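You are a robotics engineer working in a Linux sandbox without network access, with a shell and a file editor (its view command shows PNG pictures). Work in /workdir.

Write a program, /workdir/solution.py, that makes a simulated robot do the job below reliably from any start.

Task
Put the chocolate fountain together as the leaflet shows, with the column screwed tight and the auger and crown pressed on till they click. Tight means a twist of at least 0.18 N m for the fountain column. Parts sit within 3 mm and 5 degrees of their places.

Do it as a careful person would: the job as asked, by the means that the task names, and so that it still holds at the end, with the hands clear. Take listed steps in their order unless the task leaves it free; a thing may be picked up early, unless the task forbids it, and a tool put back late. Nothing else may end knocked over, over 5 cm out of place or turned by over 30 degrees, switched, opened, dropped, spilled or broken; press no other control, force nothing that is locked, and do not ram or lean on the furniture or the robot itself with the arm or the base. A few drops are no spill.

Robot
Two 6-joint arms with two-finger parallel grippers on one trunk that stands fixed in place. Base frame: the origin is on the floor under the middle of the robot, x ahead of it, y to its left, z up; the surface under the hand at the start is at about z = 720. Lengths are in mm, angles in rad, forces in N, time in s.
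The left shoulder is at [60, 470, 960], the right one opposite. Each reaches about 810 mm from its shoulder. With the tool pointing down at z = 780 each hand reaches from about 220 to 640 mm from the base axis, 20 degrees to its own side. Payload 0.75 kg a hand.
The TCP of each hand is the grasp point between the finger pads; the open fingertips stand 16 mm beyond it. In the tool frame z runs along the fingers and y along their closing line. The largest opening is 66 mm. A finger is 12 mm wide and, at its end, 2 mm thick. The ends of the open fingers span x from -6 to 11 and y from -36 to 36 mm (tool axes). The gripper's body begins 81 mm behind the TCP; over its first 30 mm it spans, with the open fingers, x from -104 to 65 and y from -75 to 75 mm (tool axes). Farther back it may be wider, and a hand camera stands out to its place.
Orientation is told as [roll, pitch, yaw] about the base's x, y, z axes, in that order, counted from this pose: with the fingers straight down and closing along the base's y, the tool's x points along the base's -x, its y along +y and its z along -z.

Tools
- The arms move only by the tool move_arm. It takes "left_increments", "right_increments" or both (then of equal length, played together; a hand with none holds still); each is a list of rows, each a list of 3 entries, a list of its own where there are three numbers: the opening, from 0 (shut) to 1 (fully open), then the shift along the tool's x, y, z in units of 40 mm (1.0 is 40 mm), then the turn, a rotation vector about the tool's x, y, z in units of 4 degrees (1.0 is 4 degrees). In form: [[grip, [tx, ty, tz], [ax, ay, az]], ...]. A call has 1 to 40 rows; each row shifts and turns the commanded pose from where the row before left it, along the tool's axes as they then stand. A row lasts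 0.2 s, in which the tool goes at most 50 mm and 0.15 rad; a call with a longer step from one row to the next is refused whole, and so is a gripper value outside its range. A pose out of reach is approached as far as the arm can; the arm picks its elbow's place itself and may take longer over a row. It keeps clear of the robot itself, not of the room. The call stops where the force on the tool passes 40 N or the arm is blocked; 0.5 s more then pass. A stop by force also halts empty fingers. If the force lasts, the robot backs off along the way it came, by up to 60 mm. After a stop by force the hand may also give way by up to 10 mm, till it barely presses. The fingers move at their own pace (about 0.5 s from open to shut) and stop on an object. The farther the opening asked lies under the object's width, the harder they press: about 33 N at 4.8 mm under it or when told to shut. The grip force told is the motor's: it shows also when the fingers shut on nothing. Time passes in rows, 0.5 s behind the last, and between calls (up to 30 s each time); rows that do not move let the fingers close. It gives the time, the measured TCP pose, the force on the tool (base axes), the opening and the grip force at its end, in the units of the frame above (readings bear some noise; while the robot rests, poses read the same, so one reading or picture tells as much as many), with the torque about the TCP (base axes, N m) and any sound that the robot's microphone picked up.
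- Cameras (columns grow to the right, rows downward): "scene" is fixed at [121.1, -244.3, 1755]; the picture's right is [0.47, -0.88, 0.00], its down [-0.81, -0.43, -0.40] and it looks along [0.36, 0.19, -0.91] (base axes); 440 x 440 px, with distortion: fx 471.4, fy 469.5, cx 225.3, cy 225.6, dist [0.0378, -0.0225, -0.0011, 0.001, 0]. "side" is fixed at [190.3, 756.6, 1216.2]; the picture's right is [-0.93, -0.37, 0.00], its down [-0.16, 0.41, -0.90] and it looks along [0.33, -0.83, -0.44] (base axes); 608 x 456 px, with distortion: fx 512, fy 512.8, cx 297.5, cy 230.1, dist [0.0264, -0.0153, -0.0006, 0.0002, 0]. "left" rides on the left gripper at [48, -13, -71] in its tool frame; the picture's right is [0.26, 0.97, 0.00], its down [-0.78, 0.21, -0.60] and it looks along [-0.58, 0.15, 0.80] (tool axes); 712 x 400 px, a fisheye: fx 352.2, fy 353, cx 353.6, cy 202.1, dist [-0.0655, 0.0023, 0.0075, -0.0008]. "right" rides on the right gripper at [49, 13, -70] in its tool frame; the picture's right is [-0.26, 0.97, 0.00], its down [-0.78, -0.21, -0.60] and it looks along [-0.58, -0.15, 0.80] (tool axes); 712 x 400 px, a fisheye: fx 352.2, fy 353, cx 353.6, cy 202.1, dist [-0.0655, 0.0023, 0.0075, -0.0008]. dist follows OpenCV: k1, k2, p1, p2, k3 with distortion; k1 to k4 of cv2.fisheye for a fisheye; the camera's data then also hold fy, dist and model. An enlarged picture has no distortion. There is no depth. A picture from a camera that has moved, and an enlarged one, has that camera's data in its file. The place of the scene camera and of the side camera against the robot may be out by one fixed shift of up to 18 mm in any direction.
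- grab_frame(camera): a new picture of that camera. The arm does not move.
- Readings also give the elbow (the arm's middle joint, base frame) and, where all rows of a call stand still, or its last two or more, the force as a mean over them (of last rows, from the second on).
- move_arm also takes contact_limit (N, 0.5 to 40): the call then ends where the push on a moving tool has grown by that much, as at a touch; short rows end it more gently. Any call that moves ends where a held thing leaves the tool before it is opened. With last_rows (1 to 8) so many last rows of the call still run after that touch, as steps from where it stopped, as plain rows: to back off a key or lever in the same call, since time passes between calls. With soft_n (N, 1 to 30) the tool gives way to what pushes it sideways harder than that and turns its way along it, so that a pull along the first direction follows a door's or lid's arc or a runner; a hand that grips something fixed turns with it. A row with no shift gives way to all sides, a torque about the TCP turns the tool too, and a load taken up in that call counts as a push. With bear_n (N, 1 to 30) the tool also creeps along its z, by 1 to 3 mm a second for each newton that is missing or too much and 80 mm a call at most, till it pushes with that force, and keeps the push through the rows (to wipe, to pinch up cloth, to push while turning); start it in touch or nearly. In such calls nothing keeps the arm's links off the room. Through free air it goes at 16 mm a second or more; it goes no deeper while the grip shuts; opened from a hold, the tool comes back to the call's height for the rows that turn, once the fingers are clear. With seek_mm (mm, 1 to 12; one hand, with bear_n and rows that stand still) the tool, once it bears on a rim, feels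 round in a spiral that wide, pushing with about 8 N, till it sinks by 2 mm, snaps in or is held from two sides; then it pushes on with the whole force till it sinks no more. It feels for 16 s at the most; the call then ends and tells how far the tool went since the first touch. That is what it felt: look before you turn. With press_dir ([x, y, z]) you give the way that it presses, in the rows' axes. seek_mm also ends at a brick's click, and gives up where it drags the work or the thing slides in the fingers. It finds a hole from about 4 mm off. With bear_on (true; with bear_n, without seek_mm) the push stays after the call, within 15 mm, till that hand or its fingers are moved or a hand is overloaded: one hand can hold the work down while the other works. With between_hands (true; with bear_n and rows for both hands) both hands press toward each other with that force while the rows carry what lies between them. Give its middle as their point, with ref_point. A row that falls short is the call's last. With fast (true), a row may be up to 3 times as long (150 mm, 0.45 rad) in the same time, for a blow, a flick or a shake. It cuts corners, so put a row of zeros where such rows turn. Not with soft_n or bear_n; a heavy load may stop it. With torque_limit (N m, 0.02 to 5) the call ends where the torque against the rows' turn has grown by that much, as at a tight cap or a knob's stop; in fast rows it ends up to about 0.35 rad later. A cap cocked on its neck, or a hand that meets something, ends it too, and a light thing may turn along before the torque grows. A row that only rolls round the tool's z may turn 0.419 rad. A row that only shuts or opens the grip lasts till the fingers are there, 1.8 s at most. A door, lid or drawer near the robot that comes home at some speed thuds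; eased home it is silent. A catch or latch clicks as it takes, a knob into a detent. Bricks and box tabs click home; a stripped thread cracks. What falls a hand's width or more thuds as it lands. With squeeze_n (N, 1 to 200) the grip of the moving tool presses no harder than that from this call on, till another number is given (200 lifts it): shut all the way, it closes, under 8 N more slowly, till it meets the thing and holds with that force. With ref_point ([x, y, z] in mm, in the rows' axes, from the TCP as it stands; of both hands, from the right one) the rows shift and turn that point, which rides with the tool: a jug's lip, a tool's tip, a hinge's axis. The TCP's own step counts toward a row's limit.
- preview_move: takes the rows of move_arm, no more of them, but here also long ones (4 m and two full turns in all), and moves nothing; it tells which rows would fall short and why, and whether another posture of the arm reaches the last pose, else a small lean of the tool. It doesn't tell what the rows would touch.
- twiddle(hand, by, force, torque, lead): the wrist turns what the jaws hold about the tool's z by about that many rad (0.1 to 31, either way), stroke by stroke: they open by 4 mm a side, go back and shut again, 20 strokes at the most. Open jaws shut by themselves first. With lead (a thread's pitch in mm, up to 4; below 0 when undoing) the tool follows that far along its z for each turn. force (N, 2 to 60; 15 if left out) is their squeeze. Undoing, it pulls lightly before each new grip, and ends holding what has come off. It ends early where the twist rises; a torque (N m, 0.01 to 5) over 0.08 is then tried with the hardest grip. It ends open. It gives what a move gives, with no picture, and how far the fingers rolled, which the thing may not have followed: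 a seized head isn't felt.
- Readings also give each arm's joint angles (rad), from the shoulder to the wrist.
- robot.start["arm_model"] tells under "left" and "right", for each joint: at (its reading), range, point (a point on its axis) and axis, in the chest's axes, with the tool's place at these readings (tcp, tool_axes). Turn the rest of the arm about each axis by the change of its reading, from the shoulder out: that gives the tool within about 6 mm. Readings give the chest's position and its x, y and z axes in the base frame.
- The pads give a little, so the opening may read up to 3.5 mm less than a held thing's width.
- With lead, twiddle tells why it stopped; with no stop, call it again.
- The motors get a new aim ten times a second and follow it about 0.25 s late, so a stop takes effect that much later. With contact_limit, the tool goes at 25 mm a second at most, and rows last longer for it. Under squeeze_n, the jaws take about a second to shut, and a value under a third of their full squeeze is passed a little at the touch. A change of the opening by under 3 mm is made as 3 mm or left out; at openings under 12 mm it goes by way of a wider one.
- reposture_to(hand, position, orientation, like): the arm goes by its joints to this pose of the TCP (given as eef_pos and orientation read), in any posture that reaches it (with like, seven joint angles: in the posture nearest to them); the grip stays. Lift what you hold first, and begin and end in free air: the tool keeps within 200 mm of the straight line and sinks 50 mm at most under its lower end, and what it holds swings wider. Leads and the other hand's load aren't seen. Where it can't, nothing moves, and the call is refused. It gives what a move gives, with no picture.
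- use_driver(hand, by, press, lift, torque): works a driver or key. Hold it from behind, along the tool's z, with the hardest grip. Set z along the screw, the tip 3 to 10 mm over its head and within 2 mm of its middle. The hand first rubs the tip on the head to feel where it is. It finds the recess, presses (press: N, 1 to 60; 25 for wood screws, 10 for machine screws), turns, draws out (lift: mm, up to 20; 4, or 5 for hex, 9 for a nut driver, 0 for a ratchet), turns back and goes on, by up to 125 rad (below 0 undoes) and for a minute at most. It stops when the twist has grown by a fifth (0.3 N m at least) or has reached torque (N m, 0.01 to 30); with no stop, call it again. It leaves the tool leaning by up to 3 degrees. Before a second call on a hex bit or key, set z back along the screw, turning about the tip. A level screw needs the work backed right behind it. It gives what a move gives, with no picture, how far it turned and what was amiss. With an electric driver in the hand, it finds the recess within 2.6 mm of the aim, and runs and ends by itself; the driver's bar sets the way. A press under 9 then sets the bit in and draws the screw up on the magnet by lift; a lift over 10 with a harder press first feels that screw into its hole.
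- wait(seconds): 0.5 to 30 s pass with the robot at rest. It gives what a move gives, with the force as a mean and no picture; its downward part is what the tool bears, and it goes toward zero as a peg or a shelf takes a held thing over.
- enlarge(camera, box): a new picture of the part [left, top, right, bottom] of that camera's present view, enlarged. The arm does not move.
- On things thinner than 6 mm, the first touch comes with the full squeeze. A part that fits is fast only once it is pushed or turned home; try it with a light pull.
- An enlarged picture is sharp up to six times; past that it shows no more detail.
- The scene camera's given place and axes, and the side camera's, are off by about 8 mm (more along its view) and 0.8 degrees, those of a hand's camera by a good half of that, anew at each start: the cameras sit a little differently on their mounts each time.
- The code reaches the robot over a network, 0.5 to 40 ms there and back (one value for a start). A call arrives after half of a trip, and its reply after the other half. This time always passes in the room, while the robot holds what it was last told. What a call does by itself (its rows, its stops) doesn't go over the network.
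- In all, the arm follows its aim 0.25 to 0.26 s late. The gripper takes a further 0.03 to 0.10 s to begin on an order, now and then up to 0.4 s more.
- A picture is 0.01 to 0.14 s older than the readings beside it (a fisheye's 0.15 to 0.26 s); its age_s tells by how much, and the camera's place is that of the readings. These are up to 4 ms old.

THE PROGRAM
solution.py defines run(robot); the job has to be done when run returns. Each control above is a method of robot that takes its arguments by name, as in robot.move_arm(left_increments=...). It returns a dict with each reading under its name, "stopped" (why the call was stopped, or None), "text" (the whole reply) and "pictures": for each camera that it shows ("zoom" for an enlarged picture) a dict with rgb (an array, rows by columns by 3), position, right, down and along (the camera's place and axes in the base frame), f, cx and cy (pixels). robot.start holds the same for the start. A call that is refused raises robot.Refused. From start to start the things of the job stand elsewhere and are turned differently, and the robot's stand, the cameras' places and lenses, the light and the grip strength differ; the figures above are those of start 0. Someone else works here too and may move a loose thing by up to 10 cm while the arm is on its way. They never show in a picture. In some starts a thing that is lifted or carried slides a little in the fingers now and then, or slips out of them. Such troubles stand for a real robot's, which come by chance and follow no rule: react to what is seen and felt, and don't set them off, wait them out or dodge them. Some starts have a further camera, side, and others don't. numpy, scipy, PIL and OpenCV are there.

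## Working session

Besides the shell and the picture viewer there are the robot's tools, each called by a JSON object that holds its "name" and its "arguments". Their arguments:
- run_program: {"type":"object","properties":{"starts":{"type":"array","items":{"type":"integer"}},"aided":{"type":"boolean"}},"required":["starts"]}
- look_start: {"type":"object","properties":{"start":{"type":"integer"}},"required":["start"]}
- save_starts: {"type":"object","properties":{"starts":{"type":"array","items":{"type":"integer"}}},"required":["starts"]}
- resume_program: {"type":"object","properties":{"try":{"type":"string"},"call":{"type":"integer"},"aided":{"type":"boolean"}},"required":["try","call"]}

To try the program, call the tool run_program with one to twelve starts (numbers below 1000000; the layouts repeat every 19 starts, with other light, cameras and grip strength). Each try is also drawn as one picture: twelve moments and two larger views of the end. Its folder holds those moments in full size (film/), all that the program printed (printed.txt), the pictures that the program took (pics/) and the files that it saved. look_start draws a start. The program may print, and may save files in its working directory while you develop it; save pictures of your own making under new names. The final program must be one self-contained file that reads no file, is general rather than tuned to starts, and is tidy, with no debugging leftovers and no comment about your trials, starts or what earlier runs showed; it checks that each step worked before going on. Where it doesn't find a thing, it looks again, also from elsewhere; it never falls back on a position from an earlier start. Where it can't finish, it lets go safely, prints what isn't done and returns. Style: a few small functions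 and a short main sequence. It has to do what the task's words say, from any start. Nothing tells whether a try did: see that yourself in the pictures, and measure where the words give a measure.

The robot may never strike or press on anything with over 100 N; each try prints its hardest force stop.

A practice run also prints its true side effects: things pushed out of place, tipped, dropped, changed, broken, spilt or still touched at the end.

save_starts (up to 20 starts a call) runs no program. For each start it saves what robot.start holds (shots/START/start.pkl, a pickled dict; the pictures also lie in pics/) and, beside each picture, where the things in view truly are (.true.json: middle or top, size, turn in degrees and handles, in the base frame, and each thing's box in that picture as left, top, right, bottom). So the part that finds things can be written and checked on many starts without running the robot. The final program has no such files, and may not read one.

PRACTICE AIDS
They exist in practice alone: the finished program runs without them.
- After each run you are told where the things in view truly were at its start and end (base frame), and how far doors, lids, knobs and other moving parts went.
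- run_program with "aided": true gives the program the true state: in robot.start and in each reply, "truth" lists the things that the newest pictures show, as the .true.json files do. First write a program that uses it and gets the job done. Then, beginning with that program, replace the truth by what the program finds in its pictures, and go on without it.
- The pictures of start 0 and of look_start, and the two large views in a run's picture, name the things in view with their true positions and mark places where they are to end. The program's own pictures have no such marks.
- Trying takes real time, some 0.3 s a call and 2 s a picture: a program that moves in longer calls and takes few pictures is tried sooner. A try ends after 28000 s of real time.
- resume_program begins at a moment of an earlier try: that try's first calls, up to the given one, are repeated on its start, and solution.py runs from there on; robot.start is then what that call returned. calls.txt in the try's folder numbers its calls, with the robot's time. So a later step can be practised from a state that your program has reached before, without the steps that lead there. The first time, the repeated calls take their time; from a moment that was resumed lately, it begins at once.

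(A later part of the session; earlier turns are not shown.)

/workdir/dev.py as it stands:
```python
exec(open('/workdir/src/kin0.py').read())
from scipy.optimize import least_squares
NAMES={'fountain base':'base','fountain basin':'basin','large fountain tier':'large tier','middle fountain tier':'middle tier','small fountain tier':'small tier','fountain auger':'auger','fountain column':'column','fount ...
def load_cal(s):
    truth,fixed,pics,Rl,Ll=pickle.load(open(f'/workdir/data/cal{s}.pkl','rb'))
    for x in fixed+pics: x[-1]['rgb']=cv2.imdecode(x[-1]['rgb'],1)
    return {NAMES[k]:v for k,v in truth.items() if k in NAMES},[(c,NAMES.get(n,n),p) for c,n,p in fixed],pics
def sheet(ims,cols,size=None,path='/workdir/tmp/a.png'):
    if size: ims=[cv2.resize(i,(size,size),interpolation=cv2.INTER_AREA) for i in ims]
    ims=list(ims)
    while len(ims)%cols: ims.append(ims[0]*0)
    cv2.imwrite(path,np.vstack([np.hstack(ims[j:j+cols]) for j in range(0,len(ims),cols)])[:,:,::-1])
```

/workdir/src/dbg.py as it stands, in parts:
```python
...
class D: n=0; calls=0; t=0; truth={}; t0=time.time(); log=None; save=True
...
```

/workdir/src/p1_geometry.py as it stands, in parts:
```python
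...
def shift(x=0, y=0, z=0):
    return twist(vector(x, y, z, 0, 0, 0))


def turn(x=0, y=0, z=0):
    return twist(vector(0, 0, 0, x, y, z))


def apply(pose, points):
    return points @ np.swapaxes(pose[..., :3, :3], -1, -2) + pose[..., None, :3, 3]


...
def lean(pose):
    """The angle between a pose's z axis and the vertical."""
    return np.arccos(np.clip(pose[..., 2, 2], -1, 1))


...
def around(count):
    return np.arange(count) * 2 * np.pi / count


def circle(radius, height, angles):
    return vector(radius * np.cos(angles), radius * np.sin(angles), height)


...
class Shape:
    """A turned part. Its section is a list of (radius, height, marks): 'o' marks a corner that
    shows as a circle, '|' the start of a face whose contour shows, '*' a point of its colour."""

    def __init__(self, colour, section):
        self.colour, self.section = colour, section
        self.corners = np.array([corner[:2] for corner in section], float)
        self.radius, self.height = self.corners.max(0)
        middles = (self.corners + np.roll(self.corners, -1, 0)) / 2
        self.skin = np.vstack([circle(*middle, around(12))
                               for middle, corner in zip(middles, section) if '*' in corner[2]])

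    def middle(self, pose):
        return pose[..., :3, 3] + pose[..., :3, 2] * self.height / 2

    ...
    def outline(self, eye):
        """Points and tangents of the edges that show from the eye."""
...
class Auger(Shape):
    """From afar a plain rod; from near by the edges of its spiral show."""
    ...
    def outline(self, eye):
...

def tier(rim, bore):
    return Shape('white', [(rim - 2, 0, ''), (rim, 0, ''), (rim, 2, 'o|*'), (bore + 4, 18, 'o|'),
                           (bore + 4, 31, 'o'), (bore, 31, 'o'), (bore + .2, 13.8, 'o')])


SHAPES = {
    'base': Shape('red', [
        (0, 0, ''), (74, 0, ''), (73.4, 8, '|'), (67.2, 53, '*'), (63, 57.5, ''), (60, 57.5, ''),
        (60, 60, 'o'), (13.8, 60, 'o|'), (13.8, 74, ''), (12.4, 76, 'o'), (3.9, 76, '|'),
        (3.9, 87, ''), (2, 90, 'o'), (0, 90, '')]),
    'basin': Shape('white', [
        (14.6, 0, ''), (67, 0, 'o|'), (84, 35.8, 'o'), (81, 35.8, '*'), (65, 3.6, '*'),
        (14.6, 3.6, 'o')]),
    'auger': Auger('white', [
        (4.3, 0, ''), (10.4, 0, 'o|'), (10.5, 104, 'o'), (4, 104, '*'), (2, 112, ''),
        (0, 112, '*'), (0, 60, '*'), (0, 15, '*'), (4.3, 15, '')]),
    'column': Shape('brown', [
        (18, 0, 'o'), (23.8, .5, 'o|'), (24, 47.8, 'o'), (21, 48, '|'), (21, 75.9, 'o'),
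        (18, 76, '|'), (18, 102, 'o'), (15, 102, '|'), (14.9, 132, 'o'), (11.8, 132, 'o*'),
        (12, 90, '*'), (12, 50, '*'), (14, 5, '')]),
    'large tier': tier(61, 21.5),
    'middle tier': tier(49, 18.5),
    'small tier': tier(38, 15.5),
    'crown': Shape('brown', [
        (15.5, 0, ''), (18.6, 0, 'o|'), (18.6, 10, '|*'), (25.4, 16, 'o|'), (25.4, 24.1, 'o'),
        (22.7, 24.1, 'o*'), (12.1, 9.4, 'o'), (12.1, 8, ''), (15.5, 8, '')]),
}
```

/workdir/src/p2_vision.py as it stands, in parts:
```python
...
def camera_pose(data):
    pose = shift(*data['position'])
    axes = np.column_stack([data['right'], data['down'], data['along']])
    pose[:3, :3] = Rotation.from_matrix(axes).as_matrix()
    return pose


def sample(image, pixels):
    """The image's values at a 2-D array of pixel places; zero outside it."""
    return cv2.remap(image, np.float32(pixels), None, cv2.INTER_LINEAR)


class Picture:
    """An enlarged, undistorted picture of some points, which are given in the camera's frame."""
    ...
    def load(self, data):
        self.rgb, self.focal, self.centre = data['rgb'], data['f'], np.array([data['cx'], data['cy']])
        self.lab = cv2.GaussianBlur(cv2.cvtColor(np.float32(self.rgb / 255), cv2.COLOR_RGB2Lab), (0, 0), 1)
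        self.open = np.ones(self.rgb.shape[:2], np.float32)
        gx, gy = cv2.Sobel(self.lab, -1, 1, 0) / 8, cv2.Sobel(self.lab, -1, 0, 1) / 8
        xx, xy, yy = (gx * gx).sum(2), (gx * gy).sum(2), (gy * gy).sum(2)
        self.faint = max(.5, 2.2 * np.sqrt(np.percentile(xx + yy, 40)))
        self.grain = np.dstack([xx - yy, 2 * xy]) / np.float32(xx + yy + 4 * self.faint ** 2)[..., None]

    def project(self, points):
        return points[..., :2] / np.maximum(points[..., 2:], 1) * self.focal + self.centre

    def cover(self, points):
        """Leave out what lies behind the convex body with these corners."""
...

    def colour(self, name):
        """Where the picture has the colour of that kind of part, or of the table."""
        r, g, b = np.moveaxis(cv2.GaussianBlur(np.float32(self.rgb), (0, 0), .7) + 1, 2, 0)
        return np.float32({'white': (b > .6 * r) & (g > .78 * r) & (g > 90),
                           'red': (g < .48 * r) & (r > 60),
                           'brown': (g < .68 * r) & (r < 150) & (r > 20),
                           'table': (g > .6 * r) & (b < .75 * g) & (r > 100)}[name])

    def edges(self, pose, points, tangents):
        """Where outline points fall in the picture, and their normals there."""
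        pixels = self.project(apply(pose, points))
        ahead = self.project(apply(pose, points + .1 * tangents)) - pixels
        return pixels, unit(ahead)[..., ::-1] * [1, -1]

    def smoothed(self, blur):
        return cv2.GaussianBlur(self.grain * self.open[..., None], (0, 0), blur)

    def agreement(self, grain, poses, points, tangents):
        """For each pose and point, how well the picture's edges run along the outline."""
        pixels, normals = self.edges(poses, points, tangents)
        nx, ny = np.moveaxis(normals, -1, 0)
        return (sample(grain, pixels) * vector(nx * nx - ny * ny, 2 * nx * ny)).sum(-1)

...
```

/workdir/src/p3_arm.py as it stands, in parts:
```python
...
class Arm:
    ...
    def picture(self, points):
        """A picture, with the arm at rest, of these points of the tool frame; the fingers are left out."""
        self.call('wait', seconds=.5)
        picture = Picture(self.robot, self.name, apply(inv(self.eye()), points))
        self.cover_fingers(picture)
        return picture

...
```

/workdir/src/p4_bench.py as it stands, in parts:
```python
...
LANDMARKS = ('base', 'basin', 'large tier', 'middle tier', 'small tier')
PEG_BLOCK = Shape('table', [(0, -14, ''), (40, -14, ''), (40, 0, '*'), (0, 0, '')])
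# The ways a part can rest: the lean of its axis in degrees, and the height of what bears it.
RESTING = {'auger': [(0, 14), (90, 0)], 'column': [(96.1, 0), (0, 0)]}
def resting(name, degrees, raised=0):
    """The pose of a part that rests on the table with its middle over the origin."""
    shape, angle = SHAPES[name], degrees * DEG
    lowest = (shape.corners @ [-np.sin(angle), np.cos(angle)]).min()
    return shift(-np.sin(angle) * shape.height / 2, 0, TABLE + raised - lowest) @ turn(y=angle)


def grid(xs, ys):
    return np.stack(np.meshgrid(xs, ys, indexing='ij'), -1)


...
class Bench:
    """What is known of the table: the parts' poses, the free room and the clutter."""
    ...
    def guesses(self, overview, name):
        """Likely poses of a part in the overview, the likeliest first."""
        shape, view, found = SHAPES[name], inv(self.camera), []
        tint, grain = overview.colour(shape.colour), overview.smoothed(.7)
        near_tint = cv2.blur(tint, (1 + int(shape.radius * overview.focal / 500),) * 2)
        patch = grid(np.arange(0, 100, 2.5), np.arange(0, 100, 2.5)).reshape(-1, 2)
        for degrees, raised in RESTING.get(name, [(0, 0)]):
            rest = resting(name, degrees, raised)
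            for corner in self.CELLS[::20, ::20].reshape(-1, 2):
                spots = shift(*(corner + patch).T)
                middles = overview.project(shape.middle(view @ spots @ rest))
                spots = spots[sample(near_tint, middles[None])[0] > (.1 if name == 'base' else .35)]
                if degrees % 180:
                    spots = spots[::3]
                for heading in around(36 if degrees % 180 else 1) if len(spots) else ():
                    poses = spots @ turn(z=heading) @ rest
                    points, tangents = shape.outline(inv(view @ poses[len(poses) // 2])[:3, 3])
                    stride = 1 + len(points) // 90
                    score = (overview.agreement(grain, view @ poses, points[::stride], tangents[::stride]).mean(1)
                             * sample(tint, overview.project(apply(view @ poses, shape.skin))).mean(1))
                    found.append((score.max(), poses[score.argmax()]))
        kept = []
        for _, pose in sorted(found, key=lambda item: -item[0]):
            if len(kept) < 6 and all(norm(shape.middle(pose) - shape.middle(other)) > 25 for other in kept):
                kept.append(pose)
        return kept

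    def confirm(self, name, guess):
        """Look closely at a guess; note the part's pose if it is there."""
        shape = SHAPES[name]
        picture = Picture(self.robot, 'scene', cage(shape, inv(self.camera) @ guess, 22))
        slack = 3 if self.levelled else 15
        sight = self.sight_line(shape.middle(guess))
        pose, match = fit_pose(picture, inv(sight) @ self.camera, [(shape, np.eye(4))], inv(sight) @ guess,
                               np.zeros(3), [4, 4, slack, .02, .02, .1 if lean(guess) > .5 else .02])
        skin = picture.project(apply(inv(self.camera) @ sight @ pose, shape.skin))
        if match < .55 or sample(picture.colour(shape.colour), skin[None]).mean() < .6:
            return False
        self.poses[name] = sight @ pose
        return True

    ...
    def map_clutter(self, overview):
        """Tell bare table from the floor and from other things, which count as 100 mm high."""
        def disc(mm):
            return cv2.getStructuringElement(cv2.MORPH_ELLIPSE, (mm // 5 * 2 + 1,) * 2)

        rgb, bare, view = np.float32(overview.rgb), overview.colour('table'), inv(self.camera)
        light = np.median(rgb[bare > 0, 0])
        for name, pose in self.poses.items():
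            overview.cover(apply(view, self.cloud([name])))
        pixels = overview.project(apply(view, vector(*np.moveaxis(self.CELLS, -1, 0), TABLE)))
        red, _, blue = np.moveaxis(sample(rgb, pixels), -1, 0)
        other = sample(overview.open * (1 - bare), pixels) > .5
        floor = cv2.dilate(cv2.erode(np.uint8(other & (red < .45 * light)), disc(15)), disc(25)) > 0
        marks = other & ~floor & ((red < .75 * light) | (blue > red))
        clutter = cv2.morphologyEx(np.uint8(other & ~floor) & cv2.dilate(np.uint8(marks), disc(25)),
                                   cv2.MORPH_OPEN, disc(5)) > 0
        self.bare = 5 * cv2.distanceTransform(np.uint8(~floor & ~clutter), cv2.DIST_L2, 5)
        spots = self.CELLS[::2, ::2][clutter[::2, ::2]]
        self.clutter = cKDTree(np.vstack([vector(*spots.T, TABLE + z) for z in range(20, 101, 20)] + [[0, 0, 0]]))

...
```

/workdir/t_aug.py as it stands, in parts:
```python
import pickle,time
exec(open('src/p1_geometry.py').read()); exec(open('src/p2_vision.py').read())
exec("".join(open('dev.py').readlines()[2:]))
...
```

{"name": "run_program", "arguments": {"starts": [29,30,31,32,33,34,35,36,37], "aided": true}}

```text
start 29: the program ran to its end; ended at 6 s after 8 calls; force stops 0; side effects: none; picture: runs/010_start29/film.png
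truly, at the start (base frame, mm): fountain base middle [480.0, -189.0, 765.0], turned -67.0 degrees; fountain basin middle [509.0, -433.0, 738.0], turned 80.0 degrees; large fountain tier middle [386.0, 25.0, 735.0], turned 73.0 degrees; middle fountain tier middle [596.0, 51.0, 735.0], turned 167.0 degrees; small fountain tier middle [608.0, 236.0, 735.0], turned -140.0 degrees; fountain auger middle [685.0, -384.0, 790.0], turned 106.0 degrees; fountain column middle [738.0, -242.0, 742.0], turned 49.0 degrees; fountain crown middle [470.0, 183.0, 732.0], turned -134.0 degrees; wide stock bag middle [385.0, 419.0, 760.0], turned 97.0 degrees
truly, at the end (base frame, mm): fountain base middle [480.0, -189.0, 765.0], turned -67.0 degrees; fountain basin middle [509.0, -433.0, 738.0], turned 80.0 degrees; large fountain tier middle [386.0, 25.0, 735.0], turned 73.0 degrees; middle fountain tier middle [596.0, 51.0, 735.0], turned 167.0 degrees; small fountain tier middle [608.0, 236.0, 735.0], turned -140.0 degrees; fountain auger middle [685.0, -384.0, 790.0], turned 106.0 degrees; fountain column middle [738.0, -242.0, 742.0], turned 49.0 degrees; fountain crown middle [470.0, 183.0, 732.0], turned -134.0 degrees; tub lid middle [290.0, 650.0, 774.0], turned 138.0 degrees; food tub middle [290.0, 650.0, 746.0], turned 138.0 degrees

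start 30: the program ran to its end; ended at 7 s after 8 calls; force stops 0; side effects: none; picture: runs/010_start30/film.png
truly, at the start (base frame, mm): fountain base middle [444.0, -68.0, 765.0], turned -166.0 degrees; fountain basin middle [393.0, -330.0, 738.0], turned 83.0 degrees; large fountain tier middle [334.0, 130.0, 735.0], turned 122.0 degrees; middle fountain tier middle [634.0, -54.0, 735.0], turned 79.0 degrees; small fountain tier middle [586.0, 111.0, 735.0], turned 168.0 degrees; fountain auger middle [543.0, -243.0, 790.0], turned 112.0 degrees; fountain column middle [664.0, -287.0, 742.0], turned 93.0 degrees; fountain crown middle [526.0, 251.0, 732.0], turned 140.0 degrees; drying peg middle [543.0, -243.0, 733.0], turned 112.0 degrees
truly, at the end (base frame, mm): fountain base middle [444.0, -68.0, 765.0], turned -166.0 degrees; fountain basin middle [393.0, -330.0, 738.0], turned 83.0 degrees; large fountain tier middle [334.0, 130.0, 735.0], turned 122.0 degrees; middle fountain tier middle [634.0, -54.0, 735.0], turned 79.0 degrees; small fountain tier middle [586.0, 111.0, 735.0], turned 168.0 degrees; fountain auger middle [543.0, -243.0, 790.0], turned 112.0 degrees; fountain column middle [664.0, -287.0, 742.0], turned 93.0 degrees; fountain crown middle [526.0, 251.0, 732.0], turned 140.0 degrees; tub lid middle [352.0, 779.0, 774.0], turned 128.0 degrees; food tub middle [352.0, 779.0, 746.0], turned 128.0 degrees

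start 31: the program ran to its end; ended at 6 s after 8 calls; force stops 0; side effects: none; picture: runs/010_start31/film.png
truly, at the start (base frame, mm): fountain base middle [530.0, -178.0, 765.0], turned -101.0 degrees; fountain basin middle [354.0, -396.0, 738.0], turned 144.0 degrees; large fountain tier middle [337.0, -30.0, 735.0], turned -105.0 degrees; middle fountain tier middle [608.0, -3.0, 735.0], turned 71.0 degrees; small fountain tier middle [521.0, 227.0, 735.0], turned 81.0 degrees; fountain auger middle [560.0, -340.0, 790.0], turned 69.0 degrees; fountain column middle [673.0, -230.0, 742.0], turned 57.0 degrees; fountain crown middle [478.0, -13.0, 732.0], turned 98.0 degrees; drying peg middle [560.0, -340.0, 733.0], turned 69.0 degrees
truly, at the end (base frame, mm): fountain base middle [530.0, -178.0, 765.0], turned -101.0 degrees; fountain basin middle [354.0, -396.0, 738.0], turned 144.0 degrees; large fountain tier middle [337.0, -30.0, 735.0], turned -105.0 degrees; middle fountain tier middle [608.0, -3.0, 735.0], turned 71.0 degrees; small fountain tier middle [521.0, 227.0, 735.0], turned 81.0 degrees; fountain auger middle [560.0, -340.0, 790.0], turned 69.0 degrees; fountain column middle [673.0, -230.0, 742.0], turned 57.0 degrees; fountain crown middle [478.0, -13.0, 732.0], turned 98.0 degrees

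start 32: the program ran to its end; ended at 6 s after 8 calls; force stops 0; side effects: none; picture: runs/010_start32/film.png
truly, at the start (base frame, mm): fountain base middle [490.0, -107.0, 765.0], turned 174.0 degrees; fountain basin middle [398.0, -366.0, 738.0], turned 43.0 degrees; large fountain tier middle [406.0, 89.0, 735.0], turned 146.0 degrees; middle fountain tier middle [578.0, 135.0, 735.0], turned 104.0 degrees; small fountain tier middle [648.0, 274.0, 735.0], turned 174.0 degrees; fountain auger middle [571.0, -399.0, 790.0], turned 61.0 degrees; fountain column middle [648.0, -236.0, 742.0], turned 117.0 degrees; fountain crown middle [468.0, 328.0, 732.0], turned -159.0 degrees; wide stock bag middle [445.0, 516.0, 760.0], turned 84.0 degrees
truly, at the end (base frame, mm): fountain base middle [490.0, -107.0, 765.0], turned 174.0 degrees; fountain basin middle [398.0, -366.0, 738.0], turned 43.0 degrees; large fountain tier middle [406.0, 89.0, 735.0], turned 146.0 degrees; middle fountain tier middle [578.0, 135.0, 735.0], turned 104.0 degrees; small fountain tier middle [648.0, 274.0, 735.0], turned 174.0 degrees; fountain auger middle [571.0, -399.0, 790.0], turned 61.0 degrees; fountain column middle [648.0, -236.0, 742.0], turned 117.0 degrees; fountain crown middle [468.0, 328.0, 732.0], turned -159.0 degrees; tub lid middle [405.0, 763.0, 774.0], turned 125.0 degrees; food tub middle [405.0, 763.0, 746.0], turned 125.0 degrees

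start 33: the program ran to its end; ended at 6 s after 8 calls; force stops 0; side effects: none; picture: runs/010_start33/film.png
truly, at the start (base frame, mm): fountain base middle [476.0, 88.0, 765.0], turned -105.0 degrees; fountain basin middle [407.0, -153.0, 738.0], turned 63.0 degrees; large fountain tier middle [405.0, 356.0, 735.0], turned 87.0 degrees; middle fountain tier middle [600.0, 503.0, 735.0], turned 1.0 degrees; small fountain tier middle [651.0, 168.0, 735.0], turned 155.0 degrees; fountain auger middle [566.0, -76.0, 790.0], turned 98.0 degrees; fountain column middle [649.0, -103.0, 742.0], turned 88.0 degrees; fountain crown middle [539.0, 285.0, 732.0], turned 35.0 degrees; drying peg middle [566.0, -76.0, 733.0], turned 98.0 degrees
truly, at the end (base frame, mm): fountain base middle [476.0, 88.0, 765.0], turned -105.0 degrees; fountain basin middle [407.0, -153.0, 738.0], turned 63.0 degrees; large fountain tier middle [405.0, 356.0, 735.0], turned 87.0 degrees; middle fountain tier middle [600.0, 503.0, 735.0], turned 1.0 degrees; small fountain tier middle [651.0, 168.0, 735.0], turned 155.0 degrees; fountain auger middle [566.0, -76.0, 790.0], turned 98.0 degrees; fountain column middle [649.0, -103.0, 742.0], turned 88.0 degrees; fountain crown middle [539.0, 285.0, 732.0], turned 35.0 degrees; wide stock bag middle [384.0, 740.0, 760.0], turned 88.0 degrees

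start 34: the program ran to its end; ended at 6 s after 8 calls; force stops 0; side effects: none; picture: runs/010_start34/film.png
truly, at the start (base frame, mm): fountain base middle [548.0, 33.0, 765.0], turned 128.0 degrees; fountain basin middle [353.0, -174.0, 738.0], turned 77.0 degrees; large fountain tier middle [308.0, 52.0, 735.0], turned -19.0 degrees; middle fountain tier middle [374.0, 216.0, 735.0], turned 34.0 degrees; small fountain tier middle [604.0, 198.0, 735.0], turned -26.0 degrees; fountain auger middle [471.0, -274.0, 790.0], turned 88.0 degrees; fountain column middle [586.0, -241.0, 742.0], turned -104.0 degrees; fountain crown middle [513.0, 453.0, 732.0], turned -75.0 degrees; drying peg middle [471.0, -274.0, 733.0], turned 88.0 degrees
truly, at the end (base frame, mm): fountain base middle [548.0, 33.0, 765.0], turned 128.0 degrees; fountain basin middle [353.0, -174.0, 738.0], turned 77.0 degrees; large fountain tier middle [308.0, 52.0, 735.0], turned -19.0 degrees; middle fountain tier middle [374.0, 216.0, 735.0], turned 34.0 degrees; small fountain tier middle [604.0, 198.0, 735.0], turned -26.0 degrees; fountain auger middle [471.0, -274.0, 790.0], turned 88.0 degrees; fountain column middle [586.0, -241.0, 742.0], turned -104.0 degrees; fountain crown middle [513.0, 453.0, 732.0], turned -75.0 degrees

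start 35: the program ran to its end; ended at 6 s after 8 calls; force stops 0; side effects: none; picture: runs/010_start35/film.png
truly, at the start (base frame, mm): fountain base middle [526.0, -154.0, 765.0], turned 161.0 degrees; fountain basin middle [334.0, -364.0, 738.0], turned 87.0 degrees; large fountain tier middle [430.0, 36.0, 735.0], turned 178.0 degrees; middle fountain tier middle [354.0, -145.0, 735.0], turned -52.0 degrees; small fountain tier middle [600.0, 133.0, 735.0], turned -105.0 degrees; fountain auger middle [563.0, -459.0, 790.0], turned 80.0 degrees; fountain column middle [651.0, -256.0, 742.0], turned -95.0 degrees; fountain crown middle [504.0, 155.0, 732.0], turned 64.0 degrees; drying peg middle [563.0, -459.0, 733.0], turned 80.0 degrees; wide stock bag middle [505.0, 430.0, 760.0], turned 75.0 degrees
truly, at the end (base frame, mm): fountain base middle [526.0, -154.0, 765.0], turned 161.0 degrees; fountain basin middle [334.0, -364.0, 738.0], turned 87.0 degrees; large fountain tier middle [430.0, 36.0, 735.0], turned 178.0 degrees; middle fountain tier middle [354.0, -145.0, 735.0], turned -52.0 degrees; small fountain tier middle [600.0, 133.0, 735.0], turned -105.0 degrees; fountain auger middle [563.0, -459.0, 790.0], turned 80.0 degrees; fountain column middle [651.0, -256.0, 742.0], turned -95.0 degrees; fountain crown middle [504.0, 155.0, 732.0], turned 64.0 degrees

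start 36: the program ran to its end; ended at 6 s after 8 calls; force stops 0; side effects: none; picture: runs/010_start36/film.png
truly, at the start (base frame, mm): fountain base middle [544.0, -47.0, 765.0], turned 175.0 degrees; fountain basin middle [369.0, -359.0, 738.0], turned 15.0 degrees; large fountain tier middle [363.0, 41.0, 735.0], turned 103.0 degrees; middle fountain tier middle [619.0, 116.0, 735.0], turned -13.0 degrees; small fountain tier middle [463.0, 237.0, 735.0], turned -157.0 degrees; fountain auger middle [690.0, -316.0, 790.0], turned 95.0 degrees; fountain column middle [587.0, -208.0, 742.0], turned -24.0 degrees; fountain crown middle [364.0, 237.0, 732.0], turned 179.0 degrees; drying peg middle [690.0, -316.0, 733.0], turned 95.0 degrees
truly, at the end (base frame, mm): fountain base middle [544.0, -47.0, 765.0], turned 175.0 degrees; fountain basin middle [369.0, -359.0, 738.0], turned 15.0 degrees; large fountain tier middle [363.0, 41.0, 735.0], turned 103.0 degrees; middle fountain tier middle [619.0, 116.0, 735.0], turned -13.0 degrees; small fountain tier middle [463.0, 237.0, 735.0], turned -157.0 degrees; fountain auger middle [690.0, -316.0, 790.0], turned 95.0 degrees; fountain column middle [587.0, -208.0, 742.0], turned -24.0 degrees; fountain crown middle [364.0, 237.0, 732.0], turned 179.0 degrees; tub lid middle [326.0, 743.0, 774.0], turned 130.0 degrees; food tub middle [326.0, 743.0, 746.0], turned 130.0 degrees; green tea sachet middle [365.0, 659.0, 723.0], turned 113.0 degrees

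start 37: the program ran to its end; ended at 6 s after 8 calls; force stops 0; side effects: none; picture: runs/010_start37/film.png
truly, at the start (base frame, mm): fountain base middle [533.0, -233.0, 765.0], turned -87.0 degrees; fountain basin middle [456.0, -508.0, 738.0], turned 31.0 degrees; large fountain tier middle [380.0, -53.0, 735.0], turned -29.0 degrees; middle fountain tier middle [567.0, -25.0, 735.0], turned 28.0 degrees; small fountain tier middle [512.0, 128.0, 735.0], turned 144.0 degrees; fountain auger middle [661.0, -496.0, 790.0], turned 102.0 degrees; fountain column middle [661.0, -263.0, 742.0], turned -103.0 degrees; fountain crown middle [347.0, 126.0, 732.0], turned 46.0 degrees; wide stock bag middle [404.0, 340.0, 760.0], turned 89.0 degrees; drying peg middle [661.0, -496.0, 733.0], turned 102.0 degrees
truly, at the end (base frame, mm): fountain base middle [533.0, -233.0, 765.0], turned -87.0 degrees; fountain basin middle [456.0, -508.0, 738.0], turned 31.0 degrees; large fountain tier middle [380.0, -53.0, 735.0], turned -29.0 degrees; middle fountain tier middle [567.0, -25.0, 735.0], turned 28.0 degrees; small fountain tier middle [512.0, 128.0, 735.0], turned 144.0 degrees; fountain auger middle [661.0, -496.0, 790.0], turned 102.0 degrees; fountain column middle [661.0, -263.0, 742.0], turned -103.0 degrees; fountain crown middle [347.0, 126.0, 732.0], turned 46.0 degrees; tub lid middle [340.0, 582.0, 774.0], turned 131.0 degrees; food tub middle [340.0, 582.0, 746.0], turned 131.0 degrees
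```

```bash
cd /workdir && for d in runs/009_* runs/010_*; do s=${d##*start}; cp $d/ov.pkl data/ov$s.pkl; done; python3 -c "
import pickle,numpy as np,cv2
exec(open('dev.py').read())
ims=[]
for s in range(19,38):
    o=pickle.load(open(f'data/ov{s}.pkl','rb')); ims.append(o['all']['rgb']); print(s,o['cams'],len(o['truth']))
print(o['keys'])
sheet(ims[:12],4)
"
```

```text
19 ['scene', 'right', 'left', 'side'] 8
20 ['scene', 'right', 'left', 'side'] 8
21 ['scene', 'right', 'left', 'side'] 8
22 ['scene', 'right', 'left', 'side'] 8
23 ['scene', 'right', 'left', 'side'] 8
24 ['scene', 'right', 'left', 'side'] 8
25 ['scene', 'right', 'left', 'side'] 8
26 ['scene', 'right', 'left', 'side'] 8
27 ['scene', 'right', 'left', 'side'] 8
28 ['scene', 'right', 'left', 'side'] 8
29 ['scene', 'right', 'left', 'side'] 8
30 ['scene', 'right', 'left', 'side'] 8
31 ['scene', 'right', 'left', 'side'] 8
32 ['scene', 'right', 'left', 'side'] 8
33 ['scene', 'right', 'left', 'side'] 8
34 ['scene', 'right', 'left', 'side'] 8
35 ['scene', 'right', 'left', 'side'] 8
36 ['scene', 'right', 'left', 'side'] 8
37 ['scene', 'right', 'left', 'side'] 8
['stopped', 'text', 't', 'left_eef_pos', 'left_orientation', 'left_ft_force', 'left_moment', 'left_opening', 'left_grip_force', 'left_joint angles', 'left_elbow', 'right_eef_pos', 'right_orientation', 'right_ft_force', 'right_moment', 'right_opening', 'right_grip_force', 'right_joint angles', 'right_elbow', 'chest position', 'chest axes', 'truth', 'pictures']
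```

View /workdir/tmp/a.png

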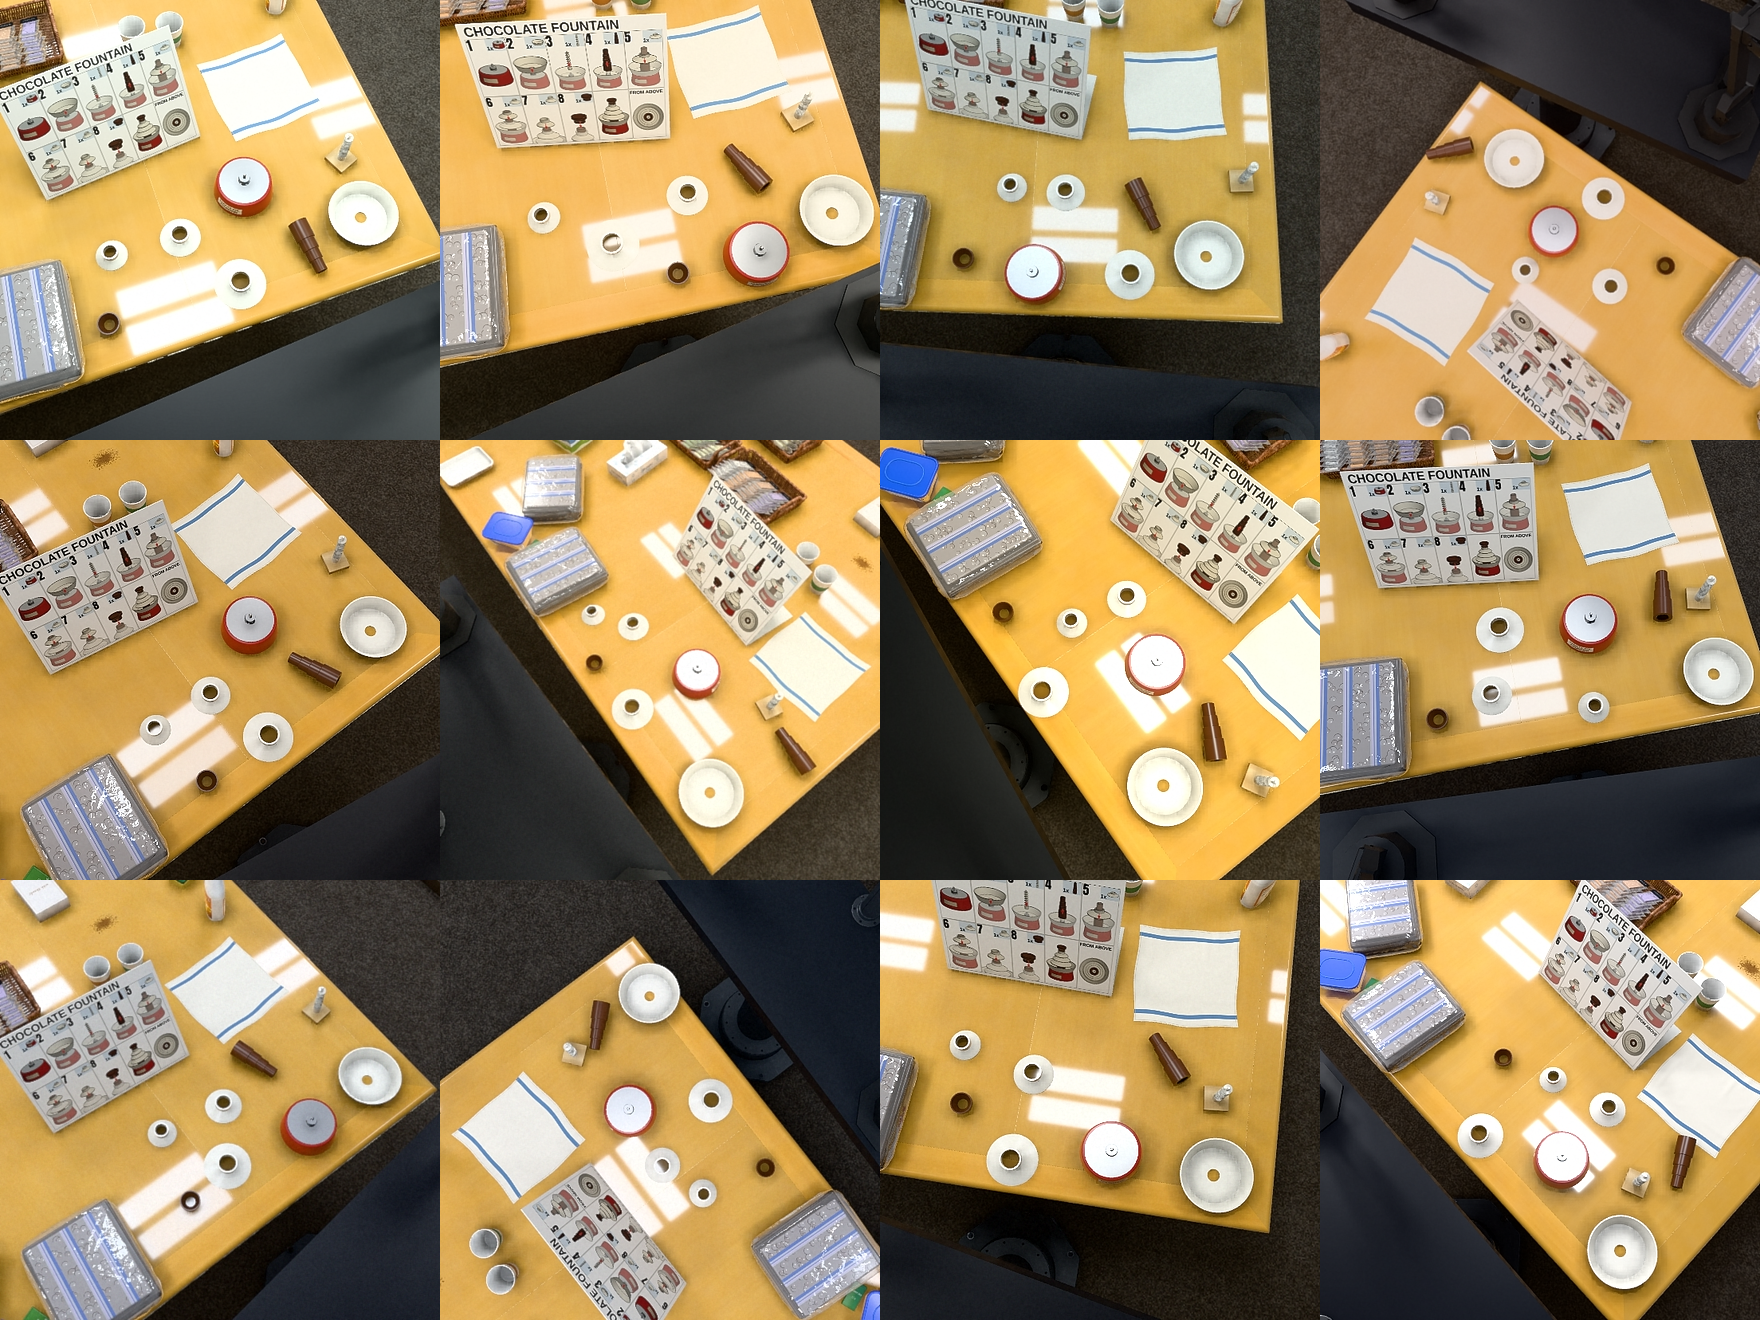

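```bash
cd /workdir && cat > t_col.py <<'EOF'
for f in ('p1_geometry','p2_vision','p3_arm','p4_bench','dbg'): exec(open(f'src/{f}.py').read())
D.save=False
def sheet(ims,cols,path='/workdir/tmp/a.png'):
    ims=list(ims)
    while len(ims)%cols: ims.append(ims[0]*0)
    cv2.imwrite(path,np.vstack([np.hstack(ims[j:j+cols]) for j in range(0,len(ims),cols)])[:,:,::-1])
ims=[]
for s in range(19,38):
    o=pickle.load(open(f'data/ov{s}.pkl','rb')); p=Picture.__new__(Picture); p.load(o['all']); cam=camera_pose(o['all'])
    out=[]
    for n in ('crown','column','base'):
        u=p.project(apply(inv(cam),np.array([o['truth'][n]['centre']])))[0].astype(int)
        w=p.rgb[max(0,u[1]-30):u[1]+30,max(0,u[0]-30):u[0]+30].reshape(-1,3).astype(float)
        if n=='base': w=w[(w[:,1]<.5*w[:,0])]
        else: w=w[(w[:,1]<100)&(w[:,0]>1.2*w[:,2])]
        out.append((np.percentile(w[:,0],[10,50,90]),np.percentile(w[:,1]/w[:,0],[10,50,90])))
    print(s,*[x for o_ in out for x in o_])
    ims.append((np.dstack([p.colour('red'),p.colour('brown'),p.colour('white')])*255).astype(np.uint8))
sheet(ims[:12],4)
EOF
python3 t_col.py
```

```text
19 [ 59.1  82.  118.8] [0.53 0.63 0.78] [ 87. 108. 126.] [0.59 0.65 0.76] [144.5 159.  194.5] [0.29 0.38 0.47]
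20 [ 68.  78. 113.] [0.49 0.55 0.72] [ 94. 118. 132.] [0.54 0.63 0.71] [122.8 158.  192. ] [0.28 0.39 0.46]
21 [ 51.  78. 116.] [0.49 0.68 0.79] [ 76.  90. 118.] [0.59 0.7  0.79] [102. 122. 136.] [0.31 0.41 0.48]
22 [ 69.  82. 119.] [0.44 0.54 0.7 ] [ 55.  78. 126.] [0.55 0.71 0.84] [153. 179. 189.] [0.38 0.43 0.48]
23 [ 49.  68. 119.] [0.42 0.57 0.75] [ 74.  92. 123.] [0.51 0.65 0.73] [125. 141. 162.] [0.24 0.35 0.45]
24 [ 33.  42. 119.] [0.51 0.72 0.78] [ 94.9 111.  134. ] [0.55 0.6  0.71] [149. 165. 177.] [0.38 0.41 0.47]
25 [ 36.6  86.  128. ] [0.46 0.57 0.73] [ 94. 108. 123.] [0.54 0.56 0.69] [162.  175.5 184. ] [0.46 0.48 0.49]
26 [ 50.  98. 128.] [0.45 0.72 0.76] [ 72.  88. 117.] [0.53 0.58 0.73] [116.4 134.  153.6] [0.26 0.36 0.47]
27 [ 52.  59. 100.] [0.52 0.62 0.81] [ 76.  97. 119.] [0.55 0.68 0.75] [109. 139. 160.] [0.28 0.35 0.46]
28 [ 58.  71. 110.] [0.45 0.54 0.74] [ 77.  93. 124.] [0.53 0.63 0.75] [136. 150. 163.] [0.36 0.44 0.49]
29 [ 52.  85. 122.] [0.44 0.62 0.74] [ 78.  93. 124.] [0.52 0.63 0.74] [112.5 131.5 149. ] [0.23 0.32 0.47]
30 [ 55.   86.5 124. ] [0.42 0.61 0.73] [ 72.2  90.  114. ] [0.51 0.56 0.74] [113.1 127.  160.8] [0.38 0.45 0.49]
31 [33. 56. 88.] [0.42 0.59 0.81] [ 69.  86. 120.] [0.49 0.64 0.75] [114.7 132.  146. ] [0.39 0.44 0.48]
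32 [ 49.8  98.  130. ] [0.44 0.7  0.74] [ 61.   82.  120.1] [0.49 0.63 0.73] [ 98.  112.  128.1] [0.29 0.39 0.47]
33 [ 38.   55.5 105. ] [0.39 0.55 0.8 ] [ 60.  81. 118.] [0.51 0.62 0.78] [106.  129.  147.7] [0.26 0.39 0.48]
34 [ 61.  82. 115.] [0.52 0.67 0.81] [ 77.  96. 113.] [0.61 0.71 0.81] [130.  138.  157.4] [0.4  0.44 0.48]
35 [ 40.   64.5 111.8] [0.36 0.57 0.75] [ 62.  82. 126.] [0.45 0.53 0.71] [112.  132.  162.3] [0.23 0.31 0.44]
36 [ 69.  81. 124.] [0.47 0.56 0.7 ] [100. 115. 131.] [0.57 0.63 0.71] [171. 178. 183.] [0.45 0.48 0.49]
37 [ 54.  77. 114.] [0.45 0.58 0.73] [ 70.   93.  125.5] [0.49 0.59 0.72] [125. 141. 156.] [0.33 0.42 0.48]
```

View /workdir/tmp/a.png

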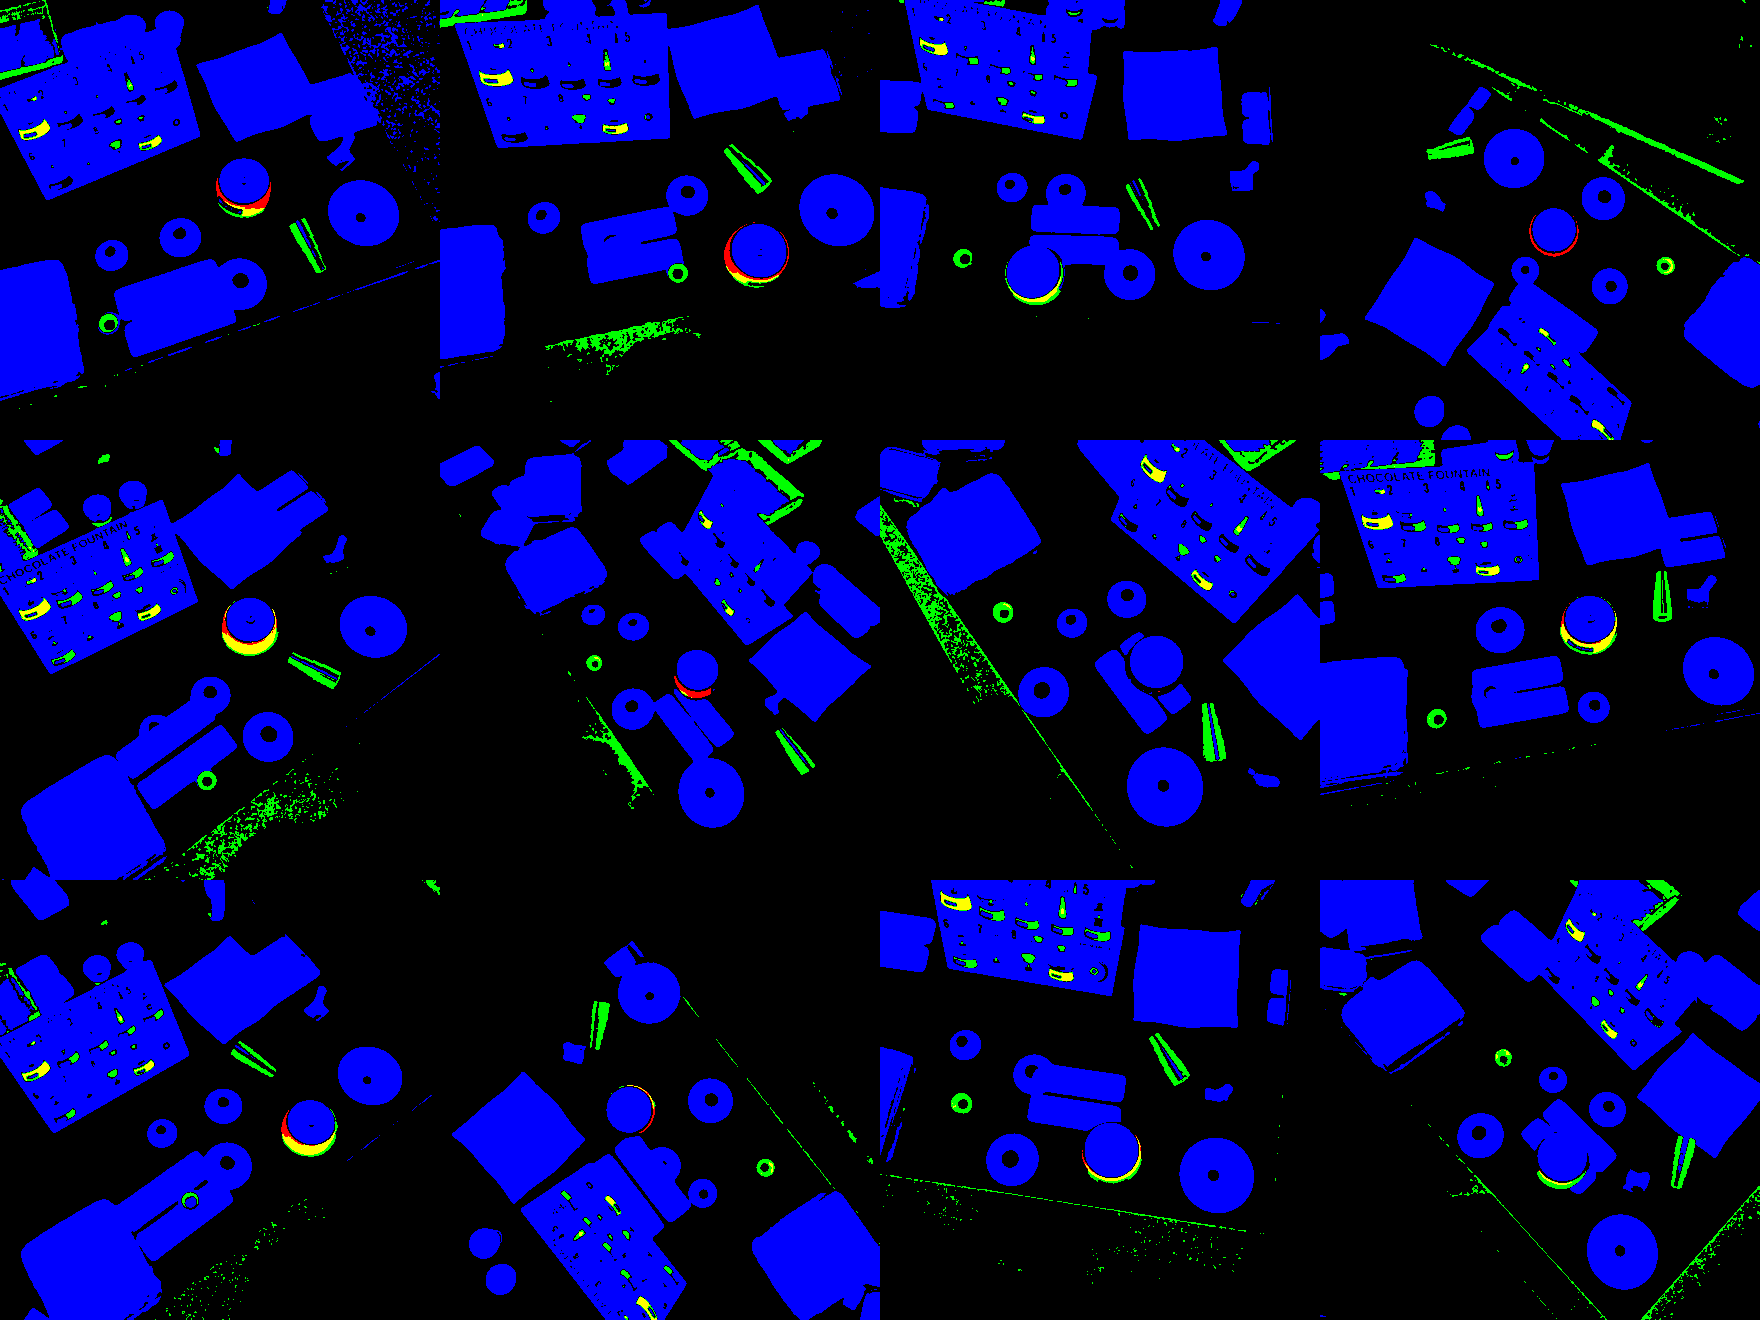

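```bash
cd /workdir && python3 - <<'EOF'
import re
p='src/p1_geometry.py'; s=open(p).read()
s=s.replace('''shows as a circle, '|' the start of a face whose contour shows, '*' a point of its colour."""

    def __init__(self, colour, section):
        self.colour, self.section = colour, section
''','''shows as a circle; '|', 'p' and 'd' the start of a face whose contour shows, that is pale, or dark."""

    def __init__(self, section):
        self.section = section
''')
s=s.replace('''        self.skin = np.vstack([circle(*middle, around(12))
                               for middle, corner in zip(middles, section) if '*' in corner[2]])
''','''        self.skin = [(tone, circle(*middle, around(12))) for middle, corner in zip(middles, section)
                     for tone in ('pale', 'dark') if tone[0] in corner[2]]
''')
i=s.index('def tier(')
s=s[:i]+'''def tier(rim, bore):
    return Shape([(rim - 2, 0, ''), (rim, 0, ''), (rim, 2, 'o|p'), (bore + 4, 18, 'o|'),
                  (bore + 4, 31, 'o'), (bore, 31, 'o'), (bore + .2, 13.8, 'o')])


SHAPES = {
    'base': Shape([
        (0, 0, ''), (74, 0, ''), (73.4, 8, '|'), (67.2, 53, 'd'), (63, 57.5, ''), (60, 57.5, ''),
        (60, 60, 'op'), (13.8, 60, 'o|'), (13.8, 74, ''), (12.4, 76, 'o'), (3.9, 76, '|'),
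        (3.9, 87, ''), (2, 90, 'o'), (0, 90, '')]),
    'basin': Shape([
        (14.6, 0, ''), (67, 0, 'o|'), (84, 35.8, 'o'), (81, 35.8, 'p'), (65, 3.6, 'p'), (14.6, 3.6, 'o')]),
    'auger': Auger([
        (4.3, 0, ''), (10.4, 0, 'o|'), (10.5, 104, 'o'), (4, 104, 'p'), (2, 112, ''), (0, 112, 'p'),
        (0, 60, 'p'), (0, 15, 'p'), (4.3, 15, '')]),
    'column': Shape([
        (18, 0, 'o'), (23.8, .5, 'o|'), (24, 47.8, 'o'), (21, 48, '|'), (21, 75.9, 'o'), (18, 76, '|'),
        (18, 102, 'o'), (15, 102, '|'), (14.9, 132, 'o'), (11.8, 132, 'od'), (12, 90, 'd'), (12, 50, 'd'),
        (14, 5, '')]),
    'large tier': tier(61, 21.5),
    'middle tier': tier(49, 18.5),
    'small tier': tier(38, 15.5),
    'crown': Shape([
        (15.5, 0, ''), (18.6, 0, 'o|'), (18.6, 10, '|d'), (25.4, 16, 'o|'), (25.4, 24.1, 'o'),
        (22.7, 24.1, 'od'), (12.1, 9.4, 'o'), (12.1, 8, ''), (15.5, 8, '')]),
}
'''
open(p,'w').write(s)
p='src/p2_vision.py'; s=open(p).read()
i=s.index('    def colour('); j=s.index('    def edges(')
s=s[:i]+'''    def likeness(self, shape, poses):
        """For each pose, the share of a part's skin at which the picture has the right tone."""
        return np.mean([sample(self.tones[tone], self.project(apply(poses, points)))
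                        for tone, points in shape.skin], axis=(0, 2))

'''+s[j:]
s=s.replace('''4 * self.faint ** 2)[..., None]
''','''4 * self.faint ** 2)[..., None]
        r, g, b = np.moveaxis(cv2.GaussianBlur(np.float32(self.rgb), (0, 0), .7), 2, 0)
        self.tones = {'pale': np.float32((b > .6 * r) & (g > .78 * r) & (g > 90)),
                      'dark': np.float32((g < 135) & (r > g) & (r > b)),
                      'table': np.float32((g > .6 * r) & (b < .75 * g) & (r > 100))}
''')
open(p,'w').write(s)
p='src/p4_bench.py'; s=open(p).read()
s=s.replace("Shape('table', [(0, -14, ''), (40, -14, ''), (40, 0, '*'), (0, 0, '')])","Shape([(0, -14, ''), (40, -14, ''), (40, 0, ''), (0, 0, '')])")
i=s.index('        tint, grain ='); j=s.index('        kept = []')
s=s[:i]+'''        grain = overview.smoothed(.7)
        for degrees, raised in RESTING.get(name, [(0, 0)]):
            lying = degrees % 180 > 0
            steps = np.arange(0, 100, 4 if lying else 2.5)
            patch = shift(*grid(steps, steps).reshape(-1, 2).T)
            for corner in shift(*self.CELLS[::20, ::20].reshape(-1, 2).T):
                for rest in turn(z=around(48 if lying else 1)) @ resting(name, degrees, raised):
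                    poses = patch @ (corner @ rest)
                    likeness = overview.likeness(shape, view @ poses)
                    poses, likeness = poses[likeness > .45], likeness[likeness > .45]
                    if len(poses):
                        points, tangents = shape.outline(inv(view @ poses[len(poses) // 2])[:3, 3])
                        stride = 1 + len(points) // 90
                        score = overview.agreement(grain, view @ poses, points[::stride], tangents[::stride])
                        score = score.mean(1) * likeness
                        found.append((score.max(), poses[score.argmax()]))
'''+s[j:]
s=s.replace('''        skin = picture.project(apply(inv(self.camera) @ sight @ pose, shape.skin))
        if match < .55 or sample(picture.colour(shape.colour), skin[None]).mean() < .6:
''','''        if match < .55 or picture.likeness(shape, (inv(self.camera) @ sight @ pose)[None])[0] < .6:
''')
s=s.replace("overview.colour('table')","overview.tones['table']")
open(p,'w').write(s)
EOF
cat > t_guess.py <<'EOF'
for f in ('p1_geometry','p2_vision','p3_arm','p4_bench','dbg'): exec(open(f'src/{f}.py').read())
D.save=False
class R: pass
for s in range(int(sys.argv[1]),int(sys.argv[2])):
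    o=pickle.load(open(f'data/ov{s}.pkl','rb')); p=Picture.__new__(Picture); p.load(o['all'])
    r=R(); r.start={'pictures':{'scene':o['lens']}}; b=Bench(r); out=[]; tt=[]
    for n,t in o['truth'].items():
        t0=time.time()
        g=b.guesses(p,n); e=[norm(SHAPES[n].middle(x)-t['centre']) for x in g]; k=next((i for i,v in enumerate(e) if v<45),None)
        if n=='column' and k is not None and abs((np.degrees(np.arctan2(g[k][1,2],g[k][0,2]))-t['yaw']+180)%360-180)>10: k='yaw'
        if n=='auger' and k is not None and lean(g[k])>.5: k='lying'
        out.append((n[:6],k)); tt.append(round(time.time()-t0,1))
    print(s,[o for o in out if o[1]!=0],tt,flush=True)
EOF
export OMP_NUM_THREADS=1; python3 t_guess.py 19 23
```

```text
19 [('column', 1)] [0.6, 0.6, 0.6, 0.5, 0.6, 16.6, 12.3, 0.5]
20 [('large ', 2), ('auger', None), ('column', 1)] [0.5, 0.6, 0.5, 0.5, 0.5, 16.2, 10.1, 0.4]
21 [('auger', 2), ('column', 2)] [0.4, 0.5, 0.5, 0.4, 0.5, 15.3, 12.5, 0.4]
22 [('auger', 2), ('column', 'yaw')] [0.6, 0.5, 0.4, 0.4, 0.5, 13.9, 14.6, 0.5]
```

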